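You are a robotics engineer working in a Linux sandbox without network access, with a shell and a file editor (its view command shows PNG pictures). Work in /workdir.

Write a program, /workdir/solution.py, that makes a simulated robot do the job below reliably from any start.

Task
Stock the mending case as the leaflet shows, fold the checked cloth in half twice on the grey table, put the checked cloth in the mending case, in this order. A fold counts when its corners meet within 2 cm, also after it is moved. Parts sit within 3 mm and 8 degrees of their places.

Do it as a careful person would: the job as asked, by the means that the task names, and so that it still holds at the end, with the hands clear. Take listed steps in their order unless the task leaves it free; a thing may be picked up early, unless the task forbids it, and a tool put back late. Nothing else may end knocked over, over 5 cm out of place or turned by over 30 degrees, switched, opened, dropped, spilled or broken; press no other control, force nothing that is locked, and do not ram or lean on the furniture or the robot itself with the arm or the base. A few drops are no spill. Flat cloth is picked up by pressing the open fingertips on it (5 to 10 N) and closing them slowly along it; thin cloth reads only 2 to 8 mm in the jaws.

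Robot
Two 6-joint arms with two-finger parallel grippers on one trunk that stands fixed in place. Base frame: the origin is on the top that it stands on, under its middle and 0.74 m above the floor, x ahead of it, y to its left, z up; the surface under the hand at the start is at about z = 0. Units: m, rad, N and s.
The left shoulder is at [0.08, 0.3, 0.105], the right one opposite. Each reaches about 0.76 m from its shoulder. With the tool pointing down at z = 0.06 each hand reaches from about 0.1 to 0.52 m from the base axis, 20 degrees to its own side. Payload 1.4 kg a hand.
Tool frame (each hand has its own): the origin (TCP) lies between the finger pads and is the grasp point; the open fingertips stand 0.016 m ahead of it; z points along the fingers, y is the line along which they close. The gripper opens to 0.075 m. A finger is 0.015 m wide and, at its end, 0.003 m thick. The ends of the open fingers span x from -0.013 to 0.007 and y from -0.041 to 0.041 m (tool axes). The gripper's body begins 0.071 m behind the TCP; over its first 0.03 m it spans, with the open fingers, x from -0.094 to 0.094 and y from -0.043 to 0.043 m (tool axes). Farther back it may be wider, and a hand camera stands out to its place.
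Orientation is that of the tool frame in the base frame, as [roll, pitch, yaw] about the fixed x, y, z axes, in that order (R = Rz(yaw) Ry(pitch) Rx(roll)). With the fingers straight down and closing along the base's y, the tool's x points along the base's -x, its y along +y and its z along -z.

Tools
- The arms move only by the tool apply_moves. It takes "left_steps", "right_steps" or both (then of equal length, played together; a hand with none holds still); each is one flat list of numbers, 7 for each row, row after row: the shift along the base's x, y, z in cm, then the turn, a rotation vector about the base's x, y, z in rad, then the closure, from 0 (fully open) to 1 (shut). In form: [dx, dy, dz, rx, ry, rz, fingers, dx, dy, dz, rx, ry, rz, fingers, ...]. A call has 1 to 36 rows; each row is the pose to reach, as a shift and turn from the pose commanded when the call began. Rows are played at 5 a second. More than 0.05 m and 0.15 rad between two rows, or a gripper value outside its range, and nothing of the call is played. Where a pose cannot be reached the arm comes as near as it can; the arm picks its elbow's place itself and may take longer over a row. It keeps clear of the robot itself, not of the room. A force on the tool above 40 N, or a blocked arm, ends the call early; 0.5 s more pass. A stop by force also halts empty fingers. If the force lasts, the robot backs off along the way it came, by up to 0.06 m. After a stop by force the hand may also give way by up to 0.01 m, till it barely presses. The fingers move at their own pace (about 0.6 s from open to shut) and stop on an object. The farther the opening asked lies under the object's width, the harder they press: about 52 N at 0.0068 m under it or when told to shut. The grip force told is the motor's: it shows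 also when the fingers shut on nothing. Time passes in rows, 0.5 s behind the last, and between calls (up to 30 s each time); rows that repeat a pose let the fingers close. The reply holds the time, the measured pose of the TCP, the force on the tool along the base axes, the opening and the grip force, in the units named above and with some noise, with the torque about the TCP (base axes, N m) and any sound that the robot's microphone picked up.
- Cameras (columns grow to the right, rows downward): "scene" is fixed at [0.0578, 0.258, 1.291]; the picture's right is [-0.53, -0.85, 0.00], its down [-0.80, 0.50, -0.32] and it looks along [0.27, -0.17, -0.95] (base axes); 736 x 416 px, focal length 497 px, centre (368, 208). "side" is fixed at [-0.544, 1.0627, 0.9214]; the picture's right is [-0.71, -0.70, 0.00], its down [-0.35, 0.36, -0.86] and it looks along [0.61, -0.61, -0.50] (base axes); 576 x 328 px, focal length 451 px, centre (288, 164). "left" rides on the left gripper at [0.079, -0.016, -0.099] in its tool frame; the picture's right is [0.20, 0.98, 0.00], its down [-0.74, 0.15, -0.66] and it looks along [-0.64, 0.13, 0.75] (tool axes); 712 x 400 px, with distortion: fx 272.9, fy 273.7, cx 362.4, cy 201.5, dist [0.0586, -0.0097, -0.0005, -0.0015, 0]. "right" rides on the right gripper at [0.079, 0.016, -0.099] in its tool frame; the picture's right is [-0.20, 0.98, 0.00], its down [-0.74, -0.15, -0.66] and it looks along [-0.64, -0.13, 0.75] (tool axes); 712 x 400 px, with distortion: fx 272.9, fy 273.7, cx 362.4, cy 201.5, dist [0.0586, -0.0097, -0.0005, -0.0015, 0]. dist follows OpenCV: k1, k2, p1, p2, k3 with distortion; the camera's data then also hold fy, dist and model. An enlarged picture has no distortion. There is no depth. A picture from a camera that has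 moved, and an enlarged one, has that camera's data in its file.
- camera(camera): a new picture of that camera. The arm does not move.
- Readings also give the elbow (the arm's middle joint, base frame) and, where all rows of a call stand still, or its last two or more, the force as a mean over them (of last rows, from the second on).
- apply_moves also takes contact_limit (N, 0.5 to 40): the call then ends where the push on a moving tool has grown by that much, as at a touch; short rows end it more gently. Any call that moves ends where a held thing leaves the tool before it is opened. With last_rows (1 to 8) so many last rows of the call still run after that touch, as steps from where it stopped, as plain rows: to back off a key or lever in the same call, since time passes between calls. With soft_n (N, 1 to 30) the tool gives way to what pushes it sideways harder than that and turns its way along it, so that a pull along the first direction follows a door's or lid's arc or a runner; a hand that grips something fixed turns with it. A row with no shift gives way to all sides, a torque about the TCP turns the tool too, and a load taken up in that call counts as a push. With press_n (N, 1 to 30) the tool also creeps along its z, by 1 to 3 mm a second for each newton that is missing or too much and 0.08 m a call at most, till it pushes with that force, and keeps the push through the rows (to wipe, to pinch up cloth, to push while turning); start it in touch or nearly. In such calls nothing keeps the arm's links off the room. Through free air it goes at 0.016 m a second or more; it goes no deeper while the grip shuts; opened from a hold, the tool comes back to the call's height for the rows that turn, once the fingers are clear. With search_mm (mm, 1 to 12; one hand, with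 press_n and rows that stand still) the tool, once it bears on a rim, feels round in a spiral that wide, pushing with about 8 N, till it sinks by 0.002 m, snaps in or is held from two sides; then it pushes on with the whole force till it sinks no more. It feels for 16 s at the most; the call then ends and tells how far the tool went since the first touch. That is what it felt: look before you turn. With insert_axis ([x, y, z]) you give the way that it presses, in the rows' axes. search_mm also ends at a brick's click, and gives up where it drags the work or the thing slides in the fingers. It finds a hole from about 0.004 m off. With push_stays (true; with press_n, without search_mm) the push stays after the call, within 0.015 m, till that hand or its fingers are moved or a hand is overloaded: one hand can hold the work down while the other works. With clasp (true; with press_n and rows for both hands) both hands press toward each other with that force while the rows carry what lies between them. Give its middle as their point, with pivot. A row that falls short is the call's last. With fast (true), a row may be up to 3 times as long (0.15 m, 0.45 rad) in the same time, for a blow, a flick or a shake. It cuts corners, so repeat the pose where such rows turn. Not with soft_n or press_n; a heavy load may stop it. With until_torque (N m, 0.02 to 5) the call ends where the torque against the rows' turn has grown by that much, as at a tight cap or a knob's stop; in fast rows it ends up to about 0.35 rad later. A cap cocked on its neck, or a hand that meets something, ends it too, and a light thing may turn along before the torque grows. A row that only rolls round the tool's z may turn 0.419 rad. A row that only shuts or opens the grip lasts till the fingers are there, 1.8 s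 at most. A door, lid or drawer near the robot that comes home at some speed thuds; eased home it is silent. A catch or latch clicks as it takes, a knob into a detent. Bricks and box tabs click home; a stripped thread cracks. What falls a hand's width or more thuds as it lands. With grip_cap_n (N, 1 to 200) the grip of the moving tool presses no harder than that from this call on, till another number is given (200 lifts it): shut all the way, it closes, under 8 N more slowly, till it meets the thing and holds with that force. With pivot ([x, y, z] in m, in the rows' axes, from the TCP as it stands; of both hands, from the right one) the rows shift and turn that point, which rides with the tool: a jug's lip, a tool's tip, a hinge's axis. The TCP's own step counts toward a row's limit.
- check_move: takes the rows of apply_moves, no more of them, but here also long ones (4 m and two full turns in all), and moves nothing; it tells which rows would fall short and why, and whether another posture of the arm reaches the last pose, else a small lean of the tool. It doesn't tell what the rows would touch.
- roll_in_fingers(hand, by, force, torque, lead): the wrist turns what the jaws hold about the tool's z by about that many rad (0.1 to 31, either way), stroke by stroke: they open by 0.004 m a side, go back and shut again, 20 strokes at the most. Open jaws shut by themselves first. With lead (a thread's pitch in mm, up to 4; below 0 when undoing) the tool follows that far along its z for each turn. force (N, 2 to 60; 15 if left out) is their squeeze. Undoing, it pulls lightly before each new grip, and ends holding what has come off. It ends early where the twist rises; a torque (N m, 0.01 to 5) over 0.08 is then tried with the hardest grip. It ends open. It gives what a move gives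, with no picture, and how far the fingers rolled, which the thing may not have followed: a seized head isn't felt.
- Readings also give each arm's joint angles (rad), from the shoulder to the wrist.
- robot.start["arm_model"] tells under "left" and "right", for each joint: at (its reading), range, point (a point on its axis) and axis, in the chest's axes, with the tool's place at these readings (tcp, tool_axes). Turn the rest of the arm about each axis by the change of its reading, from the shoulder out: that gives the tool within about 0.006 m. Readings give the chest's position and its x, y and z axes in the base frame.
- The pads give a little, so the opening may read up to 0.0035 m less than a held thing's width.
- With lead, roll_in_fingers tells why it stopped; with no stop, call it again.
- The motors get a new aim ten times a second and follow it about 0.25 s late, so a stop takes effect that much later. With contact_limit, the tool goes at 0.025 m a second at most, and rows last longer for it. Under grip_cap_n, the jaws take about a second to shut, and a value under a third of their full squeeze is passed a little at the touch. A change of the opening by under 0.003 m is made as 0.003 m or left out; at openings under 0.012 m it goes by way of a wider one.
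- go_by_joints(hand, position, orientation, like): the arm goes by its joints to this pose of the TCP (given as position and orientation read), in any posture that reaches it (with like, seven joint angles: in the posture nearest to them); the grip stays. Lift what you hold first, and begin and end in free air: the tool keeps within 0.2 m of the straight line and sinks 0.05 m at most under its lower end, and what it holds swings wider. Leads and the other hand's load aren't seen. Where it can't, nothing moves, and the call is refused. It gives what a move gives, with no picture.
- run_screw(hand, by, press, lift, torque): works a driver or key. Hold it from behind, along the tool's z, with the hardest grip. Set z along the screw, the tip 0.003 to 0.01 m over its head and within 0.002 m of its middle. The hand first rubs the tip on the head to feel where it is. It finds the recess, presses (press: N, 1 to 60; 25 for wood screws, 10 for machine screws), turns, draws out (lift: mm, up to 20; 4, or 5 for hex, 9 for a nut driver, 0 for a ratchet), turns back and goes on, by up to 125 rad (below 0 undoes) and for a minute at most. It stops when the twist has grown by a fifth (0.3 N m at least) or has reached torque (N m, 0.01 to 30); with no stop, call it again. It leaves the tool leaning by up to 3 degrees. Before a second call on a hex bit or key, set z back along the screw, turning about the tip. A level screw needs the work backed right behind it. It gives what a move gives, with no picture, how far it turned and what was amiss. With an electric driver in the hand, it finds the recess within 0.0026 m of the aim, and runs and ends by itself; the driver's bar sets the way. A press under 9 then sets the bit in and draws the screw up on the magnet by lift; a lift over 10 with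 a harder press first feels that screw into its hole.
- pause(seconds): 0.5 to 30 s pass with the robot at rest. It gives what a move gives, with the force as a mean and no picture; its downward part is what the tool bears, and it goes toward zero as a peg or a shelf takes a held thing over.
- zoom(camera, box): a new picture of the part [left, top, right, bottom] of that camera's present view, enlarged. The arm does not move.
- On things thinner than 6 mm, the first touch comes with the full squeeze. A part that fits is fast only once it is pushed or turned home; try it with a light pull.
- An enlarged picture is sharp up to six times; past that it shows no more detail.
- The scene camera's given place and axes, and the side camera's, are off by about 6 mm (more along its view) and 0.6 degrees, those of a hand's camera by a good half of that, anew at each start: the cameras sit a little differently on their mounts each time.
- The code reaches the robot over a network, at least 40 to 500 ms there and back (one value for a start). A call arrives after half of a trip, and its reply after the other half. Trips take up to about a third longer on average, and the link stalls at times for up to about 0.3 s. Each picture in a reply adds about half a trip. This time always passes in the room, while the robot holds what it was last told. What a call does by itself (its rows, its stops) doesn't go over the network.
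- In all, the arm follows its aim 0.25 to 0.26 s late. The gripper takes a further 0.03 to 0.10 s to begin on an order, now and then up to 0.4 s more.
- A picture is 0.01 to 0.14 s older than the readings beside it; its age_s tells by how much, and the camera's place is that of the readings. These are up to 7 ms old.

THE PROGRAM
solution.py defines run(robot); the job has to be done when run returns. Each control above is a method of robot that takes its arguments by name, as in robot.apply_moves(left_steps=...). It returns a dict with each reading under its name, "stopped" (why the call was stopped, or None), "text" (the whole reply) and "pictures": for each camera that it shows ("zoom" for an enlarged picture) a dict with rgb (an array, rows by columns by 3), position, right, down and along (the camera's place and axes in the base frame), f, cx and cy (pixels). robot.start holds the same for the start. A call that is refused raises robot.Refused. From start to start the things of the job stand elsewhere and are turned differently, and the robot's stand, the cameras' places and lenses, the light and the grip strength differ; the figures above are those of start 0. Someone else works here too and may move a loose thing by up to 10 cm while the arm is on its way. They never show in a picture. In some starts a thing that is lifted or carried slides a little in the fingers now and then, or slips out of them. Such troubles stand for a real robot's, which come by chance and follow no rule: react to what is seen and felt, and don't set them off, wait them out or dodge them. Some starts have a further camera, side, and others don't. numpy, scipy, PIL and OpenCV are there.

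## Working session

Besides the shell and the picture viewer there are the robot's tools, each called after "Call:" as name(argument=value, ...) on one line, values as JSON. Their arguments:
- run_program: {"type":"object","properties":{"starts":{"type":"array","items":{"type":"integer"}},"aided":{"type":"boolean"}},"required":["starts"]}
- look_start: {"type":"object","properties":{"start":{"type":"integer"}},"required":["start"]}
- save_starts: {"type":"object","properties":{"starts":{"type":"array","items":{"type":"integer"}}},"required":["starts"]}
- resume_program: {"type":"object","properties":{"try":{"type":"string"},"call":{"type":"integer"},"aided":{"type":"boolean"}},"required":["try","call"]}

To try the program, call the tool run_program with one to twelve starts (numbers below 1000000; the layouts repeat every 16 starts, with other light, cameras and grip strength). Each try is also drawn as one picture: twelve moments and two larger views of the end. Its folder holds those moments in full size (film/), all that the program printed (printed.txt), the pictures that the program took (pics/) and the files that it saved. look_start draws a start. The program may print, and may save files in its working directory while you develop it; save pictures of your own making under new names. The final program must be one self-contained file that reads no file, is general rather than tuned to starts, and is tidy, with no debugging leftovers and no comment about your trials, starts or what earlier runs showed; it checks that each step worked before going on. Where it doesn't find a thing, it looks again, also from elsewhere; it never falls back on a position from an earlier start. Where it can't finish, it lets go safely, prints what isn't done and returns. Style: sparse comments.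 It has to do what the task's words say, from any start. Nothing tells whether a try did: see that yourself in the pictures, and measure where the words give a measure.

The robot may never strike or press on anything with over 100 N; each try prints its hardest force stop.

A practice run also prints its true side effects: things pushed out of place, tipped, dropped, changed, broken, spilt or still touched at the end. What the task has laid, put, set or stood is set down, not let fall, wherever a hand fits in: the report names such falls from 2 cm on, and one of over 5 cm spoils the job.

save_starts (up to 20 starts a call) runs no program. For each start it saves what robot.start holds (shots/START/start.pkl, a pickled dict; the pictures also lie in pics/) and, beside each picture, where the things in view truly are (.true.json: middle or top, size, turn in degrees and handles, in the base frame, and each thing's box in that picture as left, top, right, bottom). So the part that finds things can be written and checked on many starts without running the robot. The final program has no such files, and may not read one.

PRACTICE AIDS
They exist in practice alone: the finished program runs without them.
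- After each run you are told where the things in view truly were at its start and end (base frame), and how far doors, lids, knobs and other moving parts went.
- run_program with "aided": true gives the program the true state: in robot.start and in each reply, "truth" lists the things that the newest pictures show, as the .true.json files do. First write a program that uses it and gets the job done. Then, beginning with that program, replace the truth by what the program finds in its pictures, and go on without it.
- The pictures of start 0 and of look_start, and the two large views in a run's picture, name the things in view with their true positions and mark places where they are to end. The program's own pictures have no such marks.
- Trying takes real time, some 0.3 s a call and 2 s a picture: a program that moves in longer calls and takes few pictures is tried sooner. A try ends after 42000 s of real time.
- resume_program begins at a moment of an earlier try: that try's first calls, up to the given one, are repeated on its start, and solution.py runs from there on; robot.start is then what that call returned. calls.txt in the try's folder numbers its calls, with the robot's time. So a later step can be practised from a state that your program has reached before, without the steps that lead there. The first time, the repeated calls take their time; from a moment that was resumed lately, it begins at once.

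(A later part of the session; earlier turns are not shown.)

```bash
cd /workdir && ls && wc src/*.py && cat x/c10.py && cat src/7_cloth.py
```

```text
build.py
bx.py
cg
cg2
cl.py
devlib.py
dims.py
e.py
ed.py
lg
lp.py
mock.py
mont.py
old
ov.py
pics
rigs
runs
shots
sm.py
solution.py
src
start0
sv.py
t1.py
t10.py
t11.py
t12.py
t13.py
t14.py
t15.py
t16.py
t17.py
t18.py
t19.py
t2.py
t20.py
t21.py
t22.py
t23.py
t24.py
t25.py
t26.py
t27.py
t28.py
t29.py
t3.py
t30.py
t31.py
t32.py
t33.py
t34.py
t4.py
t40.py
t41.py
t42.py
t43.py
t44.py
t45.py
t46.py
t5.py
t6.py
t7.py
t8.py
t9.py
tt.py
v
wv.py
x
   199    845   6542 src/1_geometry.py
   295   1686  13780 src/2_vision.py
   130    661   6182 src/3_room.py
   195   1205   9432 src/4_parts.py
   444   2409  22471 src/5_robot.py
   327   1783  16572 src/6_stock.py
   415   2522  21958 src/7_cloth.py
    82    704   5888 src/dev_hooks.py
  2087  11815 102825 total

def run(robot):
  try:
    n,rig=ready(robot); T.update(now=1,room=1); virtual_parts(rig); f=Folder(rig)
    f.survey(); f.fold(FirstFold); save_state(f,rig,'fold1'); f.fold(SecondFold); save_state(f,rig,'fold2')
    f.arrange(flat(apply(f.tray,.26*X)),X,-Y,.025); save_state(f,rig,'slid'); f.stow(); f.survey()
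  except Exception as e: dev('CRASH',repr(e),[(x.name,x.lineno) for x in traceback.extract_tb(e.__traceback__)])


# -------------------------------------------------------- seeing the cloth

CLOTH, LAYER = .333, .00105


def cloth_evidence(views, points):
    """Above zero where the views show blue at the points, below zero where they show none."""
    points, evidence = points + 2 * LAYER * Z, 0
    for view in views:
        pixels, weight = view.project(points), view.eye[2] / ((points - view.eye) ** 2).sum(-1)
        evidence = evidence + weight * (lookup(view.blueness, pixels) - .2) * view.shows(pixels)
    return evidence


class Sheet:
    """The rectangle round the cloth, and the share of it that the cloth fills."""

    def __init__(self, frame, size, filled=1.):
        self.frame, self.size, self.filled = frame, np.array(size), filled
    def __repr__(self): return f'sheet {np.round(place(self.frame)[:2] * 1000)} {heading(self.frame[:3, 0]):.2f} {np.round(self.size * 1000)} {self.filled:.2f}'  #D

    def points(self, spare=0.):
        return apply(self.frame, grid(*[np.linspace(-half, half, 12) for half in self.size / 2 + spare], [0]))

    def edges(self):
        """For each edge: a frame in its middle with x inward, and the cloth's length and width from there."""
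        return [(self.frame @ pose(0 * Z, rot(i * PI / 2 * Z)) @ pose(-self.size[i % 2] / 2 * X), *np.roll(self.size, i))
                for i in range(4)]

    def arc(self, drift, turn):
        """Closely spaced motions that drift and turn the cloth evenly; the drift turns along with the cloth."""
        middle = place(self.frame)
        shares = np.pad(np.linspace(0, 1, int((norm(drift) + .11 * abs(turn)) / .011) + 2), 2, 'edge')
        chords = (shares * np.sinc(shares * turn / 2 / PI))[:, None] * (rot(np.outer(shares * turn / 2, Z)) @ drift)
        return pose(middle + chords, rot(np.outer(shares * turn, Z))) @ pose(-middle)

    def tows(self, drift, turn):
        """Spots by which to tow the cloth so that friction turns it as asked, each with the drift that fits it."""
        middle = place(self.frame)
        rests, spots = (self.points(spare) - middle for spare in (-.01, -.035))
        drifts = drift + grid(span(.24, .01), span(.24, .01), [0])
        drags = unit(drifts[:, None] + turn * np.cross(Z, rests))
        force, moment = drags.mean(1), np.cross(rests, drags)[..., 2:].mean(1)
        off_line = abs(force @ np.cross(Z, spots).T - moment) / (norm(force)[:, None] + 1e-6)
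        misfit = norm(drifts - drift)[:, None] + 5 * off_line + .2 * abs(unit(force) @ spots.T - .04)
        return zip(misfit.min(0), middle + spots, drifts[misfit.argmin(0)])


def find_sheet(views, room):
    step = .0015
    along_x, along_y = span(TABLE_HALF[0], step), span(TABLE_HALF[1], step)
    points = apply(room.table, grid(along_x, along_y, [0])).reshape(len(along_x), -1, 3)
    blue = (cloth_evidence(views, points) > 0).astype(np.uint8)
    blue[blue > 0] = body_distance(points[blue > 0] + .01 * Z) > .01
    blue = cv2.morphologyEx(blue, cv2.MORPH_OPEN, np.ones((3, 3)))
    blue = cv2.morphologyEx(blue, cv2.MORPH_CLOSE, cv2.getStructuringElement(cv2.MORPH_ELLIPSE, (31, 31)))
    _, labels, stats, _ = cv2.connectedComponentsWithStats(blue)
    areas = np.r_[0, stats[1:, cv2.CC_STAT_AREA]] * step ** 2
    if areas.max() < .004:
        return None
    middle, size, degrees = cv2.minAreaRect(points[labels == areas.argmax(), :2].astype(np.float32))
    return Sheet(planar(np.array([*middle, np.radians(degrees)])), size, areas.max() / np.prod(size))


def find_corner(views, guess, along, across, reach=.03):
    """The corner near the guess from which the cloth extends along and across; None if there is none."""
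    for outside, inside, step, turns in ((reach + .02, reach + .04, .002, span(.24, .06)), (.02, .06, .0007, span(.15, .025))):
        steps = np.arange(-outside, inside, step)
        fits = []
        for turn in turns:
            axes = np.array([along, across]) @ rot(turn * Z).T
            evidence = cloth_evidence(views, guess + grid(steps, steps) @ axes).reshape(len(steps), -1) * step ** 2
            sums = evidence[::-1, ::-1].cumsum(0).cumsum(1)[::-1, ::-1]
            offset = steps[[*np.unravel_index(sums.argmax(), sums.shape)]] - step / 2
            fits.append((sums.max() - evidence.clip(0).sum(), (evidence > 0).sum() * step ** 2, offset, axes))
        _, area, offset, (along, across) = max(fits, key=lambda fit: fit[0])
        if area < .0004 or offset.min() < .006 - outside:
            return None
        guess = guess + offset @ [along, across]
    return guess


# ----------------------------------------------------------------- folding

PINCH_FORCE, PIN_FORCE = 9, 3.5
T = dict(hang=.34, short=.025, press=.011, land=(-.024, -.016), side=0., depth=.028, stretch=0.)  #D


def squeeze(rig, poses, opening):
    """Shut the fingers slowly while the hands take the poses given for each opening."""
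    openings = np.r_[np.linspace(opening, .012, 10)[1:], np.zeros(8)]
    for _ in range(4):
        try:
            return rig.play({arm: ([posed(max(each, .01)) for each in openings], openings)
                             for arm, posed in poses.items()}, grip_cap_n=200)
        except Stopped as stop:
            # Cloth that gives way between the fingers is reported as a lost hold.
            if 'left the tool' not in str(stop):
                raise
            openings = openings[openings <= max(arm.gap for arm in poses)]


class Fold:
    """Both hands pinch up the far end of the cloth and bring it onto the other end."""

    def __init__(self, rig, sheet):
        self.rig, self.arms = rig, rig.arms
        edge, _, width = min(sheet.edges(), key=lambda each: each[0][0, 0])
        self.onward = edge[:3, 0]
        self.corners = {arm: place(edge) - width / 2 * self.inward(arm) for arm in self.arms}
        self.insets, self.splays = dict(zip(self.arms, self.INSETS)), dict(zip(self.arms, self.SPLAYS))

    def inward(self, arm):
        return np.cross(Z, self.onward) * (1 if arm is self.rig.left else -1)

    def tool(self, arm, onward, height, tilt=0., opening=0.):
        """The pose with the rear fingertip at this place from the hand's corner; a tilt points the fingers back."""
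        turn = rot(tilt * np.cross(Z, self.onward))
        matrix = turn @ hand_down(heading(self.inward(arm)), self.splays[arm])
        point = self.corners[arm] + self.insets[arm] * self.inward(arm) + onward * self.onward
        return at_tip(point + (height + .006 * abs(matrix[2, 0])) * Z + opening / 2 * turn @ self.onward, matrix)

    def go(self, *stops, arms=None, step=.012, opening=None):
        self.rig.carry({arm: [self.tool(arm, *stop) for stop in stops] for arm in arms or self.arms}, step, opening)

    def see_corners(self, arms, toward, reach=.03):
        overview = self.rig.look(np.vstack([corner + grid([-.1, .1], [-.1, .1], [0]) for corner in self.corners.values()]))
        for arm in arms:
            corner = find_corner([arm.look(), overview], self.corners[arm], toward * self.onward, self.inward(arm), reach)
            dev_corner(arm, corner)  #D
            if corner is None:
                raise Trouble('a corner of the cloth is not where it should be')
            self.corners[arm] = corner

    def spacing(self):
        return norm(self.corners[self.rig.left] - self.corners[self.rig.right])

    def square_up(self, middle):
        spacing, self.onward = self.spacing() + T['stretch'], -X
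        self.corners = {arm: middle - spacing / 2 * self.inward(arm) for arm in self.arms}

    def aim_at_other_end(self, toward):
        """Take the corners of the lying end as the goal, as far as the spacing of the held ones allows."""
        (left, right), spacing = self.arms, self.spacing()
        dev('guess', *self.corners.values())  #D
        self.see_corners(self.arms, toward, .05)
        dev('found', *self.corners.values()); dev_held(self.arms); dev_now(self.rig, 'aimed')  #D
        across = unit(self.corners[right] - self.corners[left])
        self.onward = np.cross(across, Z)
        if self.LAYERS == 1:
            self.corners[left] = self.corners[left] + (self.spacing() - spacing) / 2 * across
        self.corners[right] = self.corners[left] + spacing * across
        self.within_reach(.75)

    def within_reach(self, most_splay):
        """Splay the hands as far as they need to reach their corners; returns whether that is enough."""
        for arm in self.arms:
            while not arm.reaches(np.array([self.tool(arm, 0, height) for height in (0, .02)]), .08).all():
                self.splays[arm] += .04
                if self.splays[arm] > most_splay:
                    return False
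        return True

    def take_up(self):
        arms = self.arms
        for arm in arms:
            arm.set_opening(.04)
            arm.travel(*arm.leaning([shifted(self.tool(arm, .05, .05), -.07 * (self.LAYERS - 1) * self.inward(arm))]))
        for attempt in range(4):
            self.pinch(arms, attempt)
            dev('GAP', *[arm.gap * 1000 for arm in self.arms])  #D
            arms = [arm for arm in self.arms if arm.gap < (.6 + .7 * self.LAYERS) * LAYER]
            if not arms:
                return
        raise Trouble('the fingers did not catch the cloth')

    def pinch(self, arms, attempt):
        """Gather the edge between one fingertip on the cloth and one beside it."""
        outside, tilt = .008 + .002 * attempt, -.01 - .02 * self.LAYERS
        opening = .029 + .003 * self.LAYERS + outside
        for arm in arms:
            arm.set_opening(opening)
        self.go((-outside, .04, tilt, opening), arms=arms)
        self.see_corners(arms, 1)
        for arm in arms:
            arm.settle(self.tool(arm, -outside, .002 + .005 * self.LAYERS, tilt, opening))
        self.rig.play({arm: ([arm.pressing(self.tool(arm, -outside, 0, tilt, opening), PINCH_FORCE * share)
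                              for share in (0, .3, .6, 1, 1)], None) for arm in arms})
        dev_now(self.rig, 'pressed')  #D
        squeeze(self.rig, {arm: lambda gap, arm=arm: arm.pressing(self.tool(arm, -outside, 0, tilt, gap), PINCH_FORCE)
                           for arm in arms}, opening)
        dev_now(self.rig, 'shut')  #D
        self.go((0, 0), (.004, .012), arms=arms, step=.006)

    def settle(self, *stop):
        for arm in self.arms:
            arm.settle(self.tool(arm, *stop), .008)

    def pin_and_open(self, onward, toward, opening):
        """Hold the cloth down with one finger while the other one opens, a little higher, onward or back."""
        openings = np.r_[0, 0, np.linspace(0, opening, 7)]
        forces = np.minimum(2 * np.arange(9), PIN_FORCE)
        self.rig.play({arm: ([arm.pressing(self.tool(arm, onward + min(toward, 0) * gap, 0, -.08 * toward, gap), force)
                              for gap, force in zip(openings, forces)], openings) for arm in self.arms})
        self.rig.carry({arm: [shifted(arm.tool, height * Z) for height in (.006, .032)] for arm in self.arms}, .008)
        dev_now(self.rig, 'open')  #D

    def stroke(self, onward, toward, length):
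        self.go(*[(onward, .032, -.08 * toward)] * 3, opening=0)
        self.go((onward, .003 * self.LAYERS, -.08 * toward), step=.008)
        self.pin_and_open(onward, toward, length)

    def leave(self):
        self.rig.carry({arm: [shifted(arm.goal, .02 * Z), shifted(arm.goal, .05 * Z - .06 * self.inward(arm))] for arm in self.arms})
        [arm.look() for arm in self.arms]  #D


class FirstFold(Fold):
    """The cloth is lifted and laid down turned over, so that the crease left by the pinch ends up lying flat."""
    LAYERS, INSETS, SPLAYS = 1, (.021, .021), (.15, .15)

    def make(self, beside):
        self.take_up()
        self.go((.02, .08, .1), (.02, .16, .4))
        self.square_up(beside + [.47, .19, 0])
        self.go((.01, .27, .8), (.01, T['hang'], 1.1), (.01, T['hang'], 1.1))
        dev_now(self.rig, 'hanging'); self.rig.look()  #D
        self.splays = dict(zip(self.arms, self.SPLAYS))
        self.go((.035, .31, 1), (.075, .28, .8), (.2, .16, .3))
        dev_now(self.rig, 'trailing')  #D
        self.corners = {arm: corner + .045 * self.onward for arm, corner in self.corners.items()}
        self.go((.115, .12, .1), (.06, .06))
        self.aim_at_other_end(1)
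        short = T['short']
        self.go((short + .02, .035), (short + .004, .012))
        self.settle(short, .007)
        dev_now(self.rig, 'down')  #D
        self.pin_and_open(short, -1, .04)
        self.stroke(short - T['press'], -1, .035)
        self.leave()
        return Sheet(pose(np.mean([*self.corners.values()], 0) - CLOTH / 4 * X), [CLOTH / 2, CLOTH])


class SecondFold(Fold):
    """The far end is turned over onto the near one. The left hand has the corners, the right one the first fold."""
    LAYERS, INSETS, SPLAYS = 2, (.027, .03), (.6, .55)

    def make(self, beside):
        self.take_up()
        self.go((.03, .08))
        self.square_up(beside + [.28, .16, 0])
        self.splays = dict(zip(self.arms, (.68, .44)))
        self.go((-.14, .17, .3), (-.18, .17, .5), (-.09, .12, .3), (-.06, .05, .3))
        self.aim_at_other_end(-1)
        self.corners = {arm: corner + land * self.onward + T['side'] * Y for (arm, corner), land in zip(self.corners.items(), T['land'])}
        self.go((-.025, .04, .3), (-.004, .016, .35))
        self.settle(0, .01, .35)
        dev_now(self.rig, 'down')  #D
        self.stroke_open()
        self.leave()
        return Sheet(pose(np.mean([*self.corners.values()], 0) + (CLOTH / 4 - .02) * X), [CLOTH / 2, CLOTH / 2])

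    def stroke_open(self):
        """Let go of the pinched ridge, which now lies folded back, and stroke it flat."""
        self.rig.play({arm: ([shifted(arm.goal, .003 * Z)] * 3, .02) for arm in self.arms})
        self.rig.carry({arm: [shifted(arm.goal, height * Z - back * self.onward) for back, height in ((.008, .006), (.012, .03))]
                        for arm in self.arms}, .006)
        dev_now(self.rig, 'open')  #D
        for _ in range(2):
            self.stroke(-.014, 1, .055)


class Folder:
    """Folds the cloth and lays it in the case."""

    def __init__(self, rig):
        self.rig, self.room, self.sheet = rig, rig.room, None
        self.tray = self.room.case @ pose(TRAY_MIDDLE, rot(PI / 2 * Z))
        self.beside = max(self.tray[1, 3] + .15, .55 * self.tray[1, 3] + .08) * Y

    def survey(self):
        """See all of the cloth, with a hand camera too where the scene camera's sight is blocked."""
        rig = self.rig
        area = self.sheet.points(.04) if self.sheet else self.room.free_spots(.05)
        views = []
        for attempt in range(5):
            if attempt < 2:
                for arm in rig.arms:
                    arm.stand_aside(area)
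                views = [rig.look(area + .3 * (area - area.mean(0)))]
            else:
                views += self.look_closer(area[cloth_evidence(views, area) == 0] if self.sheet else area)
            self.sheet = find_sheet(views, self.room)
            area = self.sheet.points(.015) if self.sheet else self.room.free_spots(.05)
            if self.sheet and (cloth_evidence(views, area) == 0).mean() <= .02 * attempt:
                dev_cloth(self.sheet)  #D
                return self.sheet
        raise Trouble('the cloth was not found')

    def look_closer(self, points):
        for arm in sorted(self.rig.arms, key=lambda arm: norm(points.mean(0) - place(arm.root))):
            tools = arm.viewpoints(points.mean(0), (.24, .42), 1500, .025)
            tools = tools[tools[:, 2, 3] > .1]
            with suppress(Trouble):
                arm.go_to_any(tools[np.argsort(.01 * arm.effort(tools) - arm.sees(tools, points).mean(1))])
                return [arm.look()]
        return []

    def slides(self, goal, turn):
        """Fingertip spots, drift and turn of slides toward the goal, best first. An open cloth needs both hands."""
        rig, sheet, middle = self.rig, self.sheet, place(self.sheet.frame)
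        choices = []
        for part in (turn, turn / 2, 0):
            drift, left_over = rot(-part / 2 * Z) @ (goal - middle) / np.sinc(part / 2 / PI), .12 * abs(turn - part)
            if sheet.size.min() > .7 * CLOTH:
                choices += [(left_over + abs(ahead), {rig.left: middle + [ahead, .115, 0], rig.right: middle + [ahead, -.115, 0]},
                             drift, part) for ahead in (0, -.05, .05)]
            else:
                choices += [(left_over + misfit + .01 * norm(spot - place(arm.root)), {arm: spot}, fitting, part)
                            for misfit, spot, fitting in sheet.tows(drift, part) for arm in rig.arms]
        return [choice[1:] for choice in sorted(choices, key=lambda choice: choice[0])]

    def plan_slide(self, goal, turn):
        def room_round(points):
            return np.minimum(self.room.distance(points), body_distance(points)).min()

        def way_for(arm, points, turns):
            for twist in (0, .5, -.5, 1, -1):
                yaws = heading(arm.outward(points.mean(0))) + turns - turns.mean() + twist
                way = np.array(arm.leaning(at_tip(points, hand_down(yaws))))
                if arm.clearance(shifted(way, .01 * Z), 0, alone=True).min() > .012:
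                    return way

        area = self.sheet.points() + .005 * Z
        for spots, drift, part in self.slides(goal, turn):
            motions = self.sheet.arc(drift, part)
            tracks = {arm: apply(motions, [spot])[:, 0] for arm, spot in spots.items()}
            if any(abs(norm(flat(track - place(arm.root))) - .39).max() > .2 for arm, track in tracks.items()):
                continue
            if room_round(apply(motions, area)) < min(room_round(area) - .005, .005):
                continue
            ways = {arm: way_for(arm, track, heading(motions[:, :3, 0])) for arm, track in tracks.items()}
            if all(way is not None for way in ways.values()):
                return motions, ways
        raise Trouble('there is no room to slide the cloth')

    def slide(self, goal, turn):
        """Slide the cloth along an arc under the fingertips. Returns the turn that was made."""
        rig = self.rig
        motions, ways = self.plan_slide(goal, turn)
        for arm in rig.arms:
            if arm not in ways:
                arm.stand_aside(apply(motions[::4], self.sheet.points(.05)).reshape(-1, 3))
        for arm, way in ways.items():
            arm.set_opening(0)
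            arm.travel(arm.raised(way[0], .05))
        rig.carry({arm: [shifted(way[0], .01 * Z)] for arm, way in ways.items()})
        rig.play({arm: ([arm.pressing(tool, min(2 * row, 3)) for row, tool in enumerate(way)], None)
                  for arm, way in ways.items()})
        rig.carry({arm: [shifted(way[-1], .05 * Z)] for arm, way in ways.items()})
        self.sheet.frame = motions[-1] @ self.sheet.frame
        dev('slide', goal, turn, *[arm.side for arm in ways], *[tip(w[[0, -1]])[:, :2].round(2).ravel() for w in ways.values()], 'expect', self.sheet)  #D
        return heading(motions[-1, :3, 0])

    def arrange(self, goal, side, facing, play=.016):
        """Bring the cloth to the goal, with the edge that now faces side facing the given way."""
        for attempt in range(5):
            side = -min(self.sheet.edges(), key=lambda each: each[0][:3, 0] @ side)[0][:3, 0]
            turn = np.arctan2(np.cross(side, facing)[2], side @ facing)
            if max(.13 * abs(turn), norm(place(self.sheet.frame) - goal)) < play + .004 * attempt:
                return
            side = rot(.8 * self.slide(goal, turn) * Z) @ side
            self.survey()
        raise Trouble('the cloth does not slide')

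    def fold(self, kind):
        if kind is FirstFold:
            self.arrange(self.beside + [.3, .16, 0], X, X)
        else:
            self.arrange(self.beside + [.28, .125, 0], -Y, X)
        fold = kind(self.rig, self.sheet)
        if not fold.within_reach(.75):
            raise Trouble('the cloth is out of reach')
        dev('splays', *fold.splays.values()); save_state(self, self.rig, f'ready{kind.LAYERS}')  #D
        self.sheet = fold.make(self.beside)
        self.survey()

    def stow(self):
        """Draw the folded cloth over the case's side wall by its closed edge."""
        rig, arm, tray = self.rig, self.rig.right, self.tray
        rig.left.stand_aside(grid(np.linspace(.1, .55, 8), np.linspace(-.4, .2, 12), [0]))
        edge, length, width = max(self.sheet.edges(), key=lambda each: each[0][:3, 0] @ tray[:3, 0])
        opening, depth = .045, T['depth']

        def tool(frame, inward, height, tilt=.03, gap=0.):
            """The pose with the inner fingertip at this place."""
            turn = rot(-tilt * Y)
            return frame @ at_tip([inward, 0, height] - gap / 2 * turn @ X, turn @ hand_down(-PI / 2, .35))

        arm.set_opening(opening)
        arm.travel(*arm.leaning([tool(edge, depth, .05, gap=opening)]))
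        arm.settle(*arm.leaning([tool(edge, depth, .02, gap=opening)]))
        arm.follow([arm.pressing(*arm.leaning([tool(edge, depth, height, gap=opening)]), force)
                    for height, force in ((.014, 0), (.008, 0), (.004, 2), (.004, 5), (.004, 5))])
        arm.look(); dev_cloth('beside')  #D
        squeeze(rig, {arm: lambda gap: arm.pressing(*arm.leaning([tool(edge, depth, .004, gap=gap)]), 5)}, opening)
        arm.look(); dev_cloth('shut'); dev('GAP', arm.gap * 1000)  #D
        rig.carry({arm: [tool(edge, depth - .015, .04, .3), *(tool(tray, inward + depth - length / 2, height, .4) for inward, height in
                                                             ((.19, .05), (.12, .05), (.03, .035), (0, .018)))]})
        arm.look(); dev_cloth('laid')  #D
        arm.follow([shifted(arm.goal, [0, gap / 2, gap / 4]) for gap in (.012, .02, .03)], [.012, .02, .03])
        arm.withdraw()
        self.sheet = Sheet(tray, [length, width])
```

```bash
cd /workdir && python3 bx.py x/c10.py && wc solution.py && cat cg2 lg && cat src/dev_hooks.py
```

```text
2109 lines
  2109  12003 190268 solution.py
#!/bin/bash
# cg2 RUN from-tag [regex] [starts]: log after a STATE tag
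for d in $(ls -d runs/$1_start${4:-*} | sort -t t -k3 -n); do echo "== ${d##*start}"; W=${W:-210} ./lg ${d#runs/} | sed -n "/STATE $2/,\$p" | grep -E "${3:-.}" | grep -Ev "STATE|check|calibrated|table|edge off|max 0 0.002|^[0-9]* [0-9]*s corner . [a-z_]*$" | sed 's/^[0-9]* [0-9]*s //; s/^cloth //; s/corner //; s/aim_at_near_end/aim/; s/ 0\. \]/]/g'; done
#!/bin/bash
# lg RUN [pattern] : level-1 log lines
grep -v "^[0-9]* [0-9]*s     " /workdir/runs/$1/log.txt | tr -s ' ' | sed 's/\[ /[/g' | grep -E "${2:-.}" | cut -c1-${W:-200}


import pickle, time, sys, traceback
np.set_printoptions(precision=4, suppress=True, linewidth=250)
D = dict(n=0, clock=0, truth=[], log=None, views=None, nv=0, all={})
def dev(*a, level=1):
    if D['log'] is None: D['log'] = open('log.txt', 'w')
    def f(x):
        if isinstance(x, (np.ndarray, float, np.floating)): return np.round(np.asarray(x, float), 1 if np.nanmax(np.abs(x), initial=0) > 3.2 else 4)
        return x
    if level <= 2: print(f"{D['n']} {D['clock']:.0f}s", ' ' * (level - 1) * 3, *map(f, a), file=D['log'], flush=True)
def keep(view, camera):
    if D['views'] is None: D['views'] = open('views.pkl', 'wb')
    rig = camera.rig; arm = getattr(rig, camera.name) if camera.name != 'scene' else None
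    who = [f.name for f in traceback.extract_stack()[-7:-2] if f.name not in ('look', 'take')]
    view.number = D['nv']; D['nv'] += 1
    pickle.dump(dict(n=D['n'], camera=camera.name, focal=view.focal, centre=view.centre, frame=view.frame, cast=view.cast, screens=view.screens, truth=D['truth'], who=who,
                     case=rig.room.case, table=rig.room.table, leaflet=rig.room.leaflet, tool=arm and arm.tool, mount=arm and arm.mount, gap=arm and arm.gap, read=arm and arm.read_joints(),
                     held=arm and arm.held and (arm.held.name, arm.held.foot, arm.held.axis), parts=[(p.name, p.foot, p.axis, p.known) for p in rig.room.parts]), D['views']); D['views'].flush()
    dev('view', view.number, camera.name, who[-1], level=2)
def note_call(rig, control, arguments, reply):
    D['n'] += 1; D['clock'] = reply.get('clock', D['clock'])
    if control in ('zoom', 'camera'): D['truth'] = reply.get('truth', []); rig.room.case is not None and true_corners(rig)
    if control == 'apply_moves':
        extra = [l for l in reply['text'].split('\n') if not l.startswith(('left_', 'right_', 'clock', 'chest', 'truth')) and 'joints allow' not in l]
        opts = {k: v for k, v in arguments.items() if 'steps' not in k}
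        for h in ('left', 'right'):
            if h + '_steps' in arguments:
                dev('move', h[0], len(arguments[h + '_steps']) // 7, opts or '', place(getattr(rig, h).tool) * 1000, 'F', reply[h + '_contact_force'], 'gap', reply[h + '_finger_gap'], reply[h + '_finger_force'], *extra, level=1 if extra and not opts else 2)
def save_state(obj, rig, tag):
    robot, rig.robot = rig.robot, None
    def plain(o, memo={}):
        return o
    class P(pickle.Pickler):
        def persistent_id(self, o):
            return o.__name__ if isinstance(o, type) and globals().get(o.__name__) is o and o.__module__ == Rig.__module__ else None
    with open(f'state_{tag}.pkl', 'wb') as f: P(f).dump(obj)
    rig.robot = robot; dev('STATE', tag)
def load_state(data):
    import io
    class U(pickle.Unpickler):
        def persistent_load(self, name): return globals()[name]
    return U(io.BytesIO(data)).load()
def resume(robot):
    st = load_state(STATE); rig = getattr(st, 'rig', st); rig.robot = robot; rig.call('pause', seconds=.5)
    for a in rig.arms:
        a.opening = a.gap if a.read('finger_force') < 3 else 0
        if norm(place(a.aim) - place(a.read_pose)) > .012: a.retake_aim()
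    return st, rig
def dev_cloth(tag):
    for c in D['truth']:
        if c['name'] == 'checked cloth':
            C = np.array(c['own_corners']) * 1000; d = np.sort(norm(C[:, None] - C)[np.triu_indices(4, 1)]); d = d[d < 120]
            show = lambda v: ','.join(str(int(round(x))) for x in v)
            if len(d) == 2:
                text = ' '.join(f'{i}{j}:{show(C[j, :2] - C[i, :2])} z{show(C[[i, j], 2])}' for i in range(4) for j in range(i + 1, 4) if norm(C[i] - C[j]) < 120)
            elif len(d) == 6: text = f'@{show(C[:, :2].mean(0))} ' + ' '.join(show(x - flat(C.mean(0))) for x in C)
            else: text = ' '.join(map(show, C))
            dev('cloth', tag, '|', text, '| max', int(d.max(initial=0)), c['top_z'], c['lies_open'])
def true_corners(rig):
    for c in D['truth']:
        if c['name'] == 'mending case' and 'top' in c: D['tcase'] = np.array([c['top'][0] - .18, c['top'][1], 0])
    for c in D['truth']:
        if c['name'] == 'checked cloth' and 'tcase' in D: return apply(rig.room.case, np.array(c['own_corners']) - D['tcase'])
def dev_corner(arm, corner):
    C = true_corners(arm.rig)
    if corner is None: dev('corner', arm.side, None)
    elif C is not None:
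        e = (C - corner) * 1000; dev('corner', arm.side[0], traceback.extract_stack()[-3].name, *[f'{i}:{x[0]:.0f},{x[1]:.0f},{x[2]:.0f}' for i, x in enumerate(e) if norm(x) < 45])
def dev_held(arms):
    C = true_corners(arms[0].rig)
    if C is not None: dev('held', *[f'{a.side[0]}{i}:{x[0]:.0f},{x[1]:.0f},{x[2]:.0f}' for a in arms for i, x in enumerate(apply(inverse(a.tool), C) * 1000) if norm(x) < 70], 'gaps', *[a.gap * 1000 for a in arms])
def dev_now(rig, tag):
    if T.get('now'): rig.call('camera', camera='scene'); C = true_corners(rig); dev('now', tag, *[f'{x[0]:.0f},{x[1]:.0f},{x[2]:.0f}' for x in C * 1000], '|', *[f'{x[0]:.0f},{x[1]:.0f},{x[2]:.0f}' for a in rig.arms for x in [tip(a.tool) * 1000]])
def dev_room(arm, tools):
    if not T.get('room'): return
    j = backward(arm.root, np.array(tools)); hand = np.vstack([finger_balls(arm.gap), HAND_BALLS * arm.mirror]); sets = (*LINK_BALLS, hand)
    pts = np.concatenate([apply(f, b[:, :3]) for f, b in zip(links(arm.root, j), sets)], 1)
    d = arm.room.distance(pts) - np.vstack(sets)[:, 3]; own = self_clearance(arm.side, j, hand).min(); m = np.minimum(j - LOWER, UPPER - j).min()
    if d.min() < .012 or own < .012 or m < .02: dev('TIGHT', arm.side[0], [f.name for f in traceback.extract_stack()[-6:-2]], round(d.min() * 1000), pts.reshape(-1, 3)[d.argmin()].round(2), 'own', round(own * 1000), 'range', round(m, 2))
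def virtual_parts(rig):
    rig.room.parts = [Part(n, apply(rig.room.case, [*SEATS[n][:2], SEATS[n][3]])) for n in ORDER]
```

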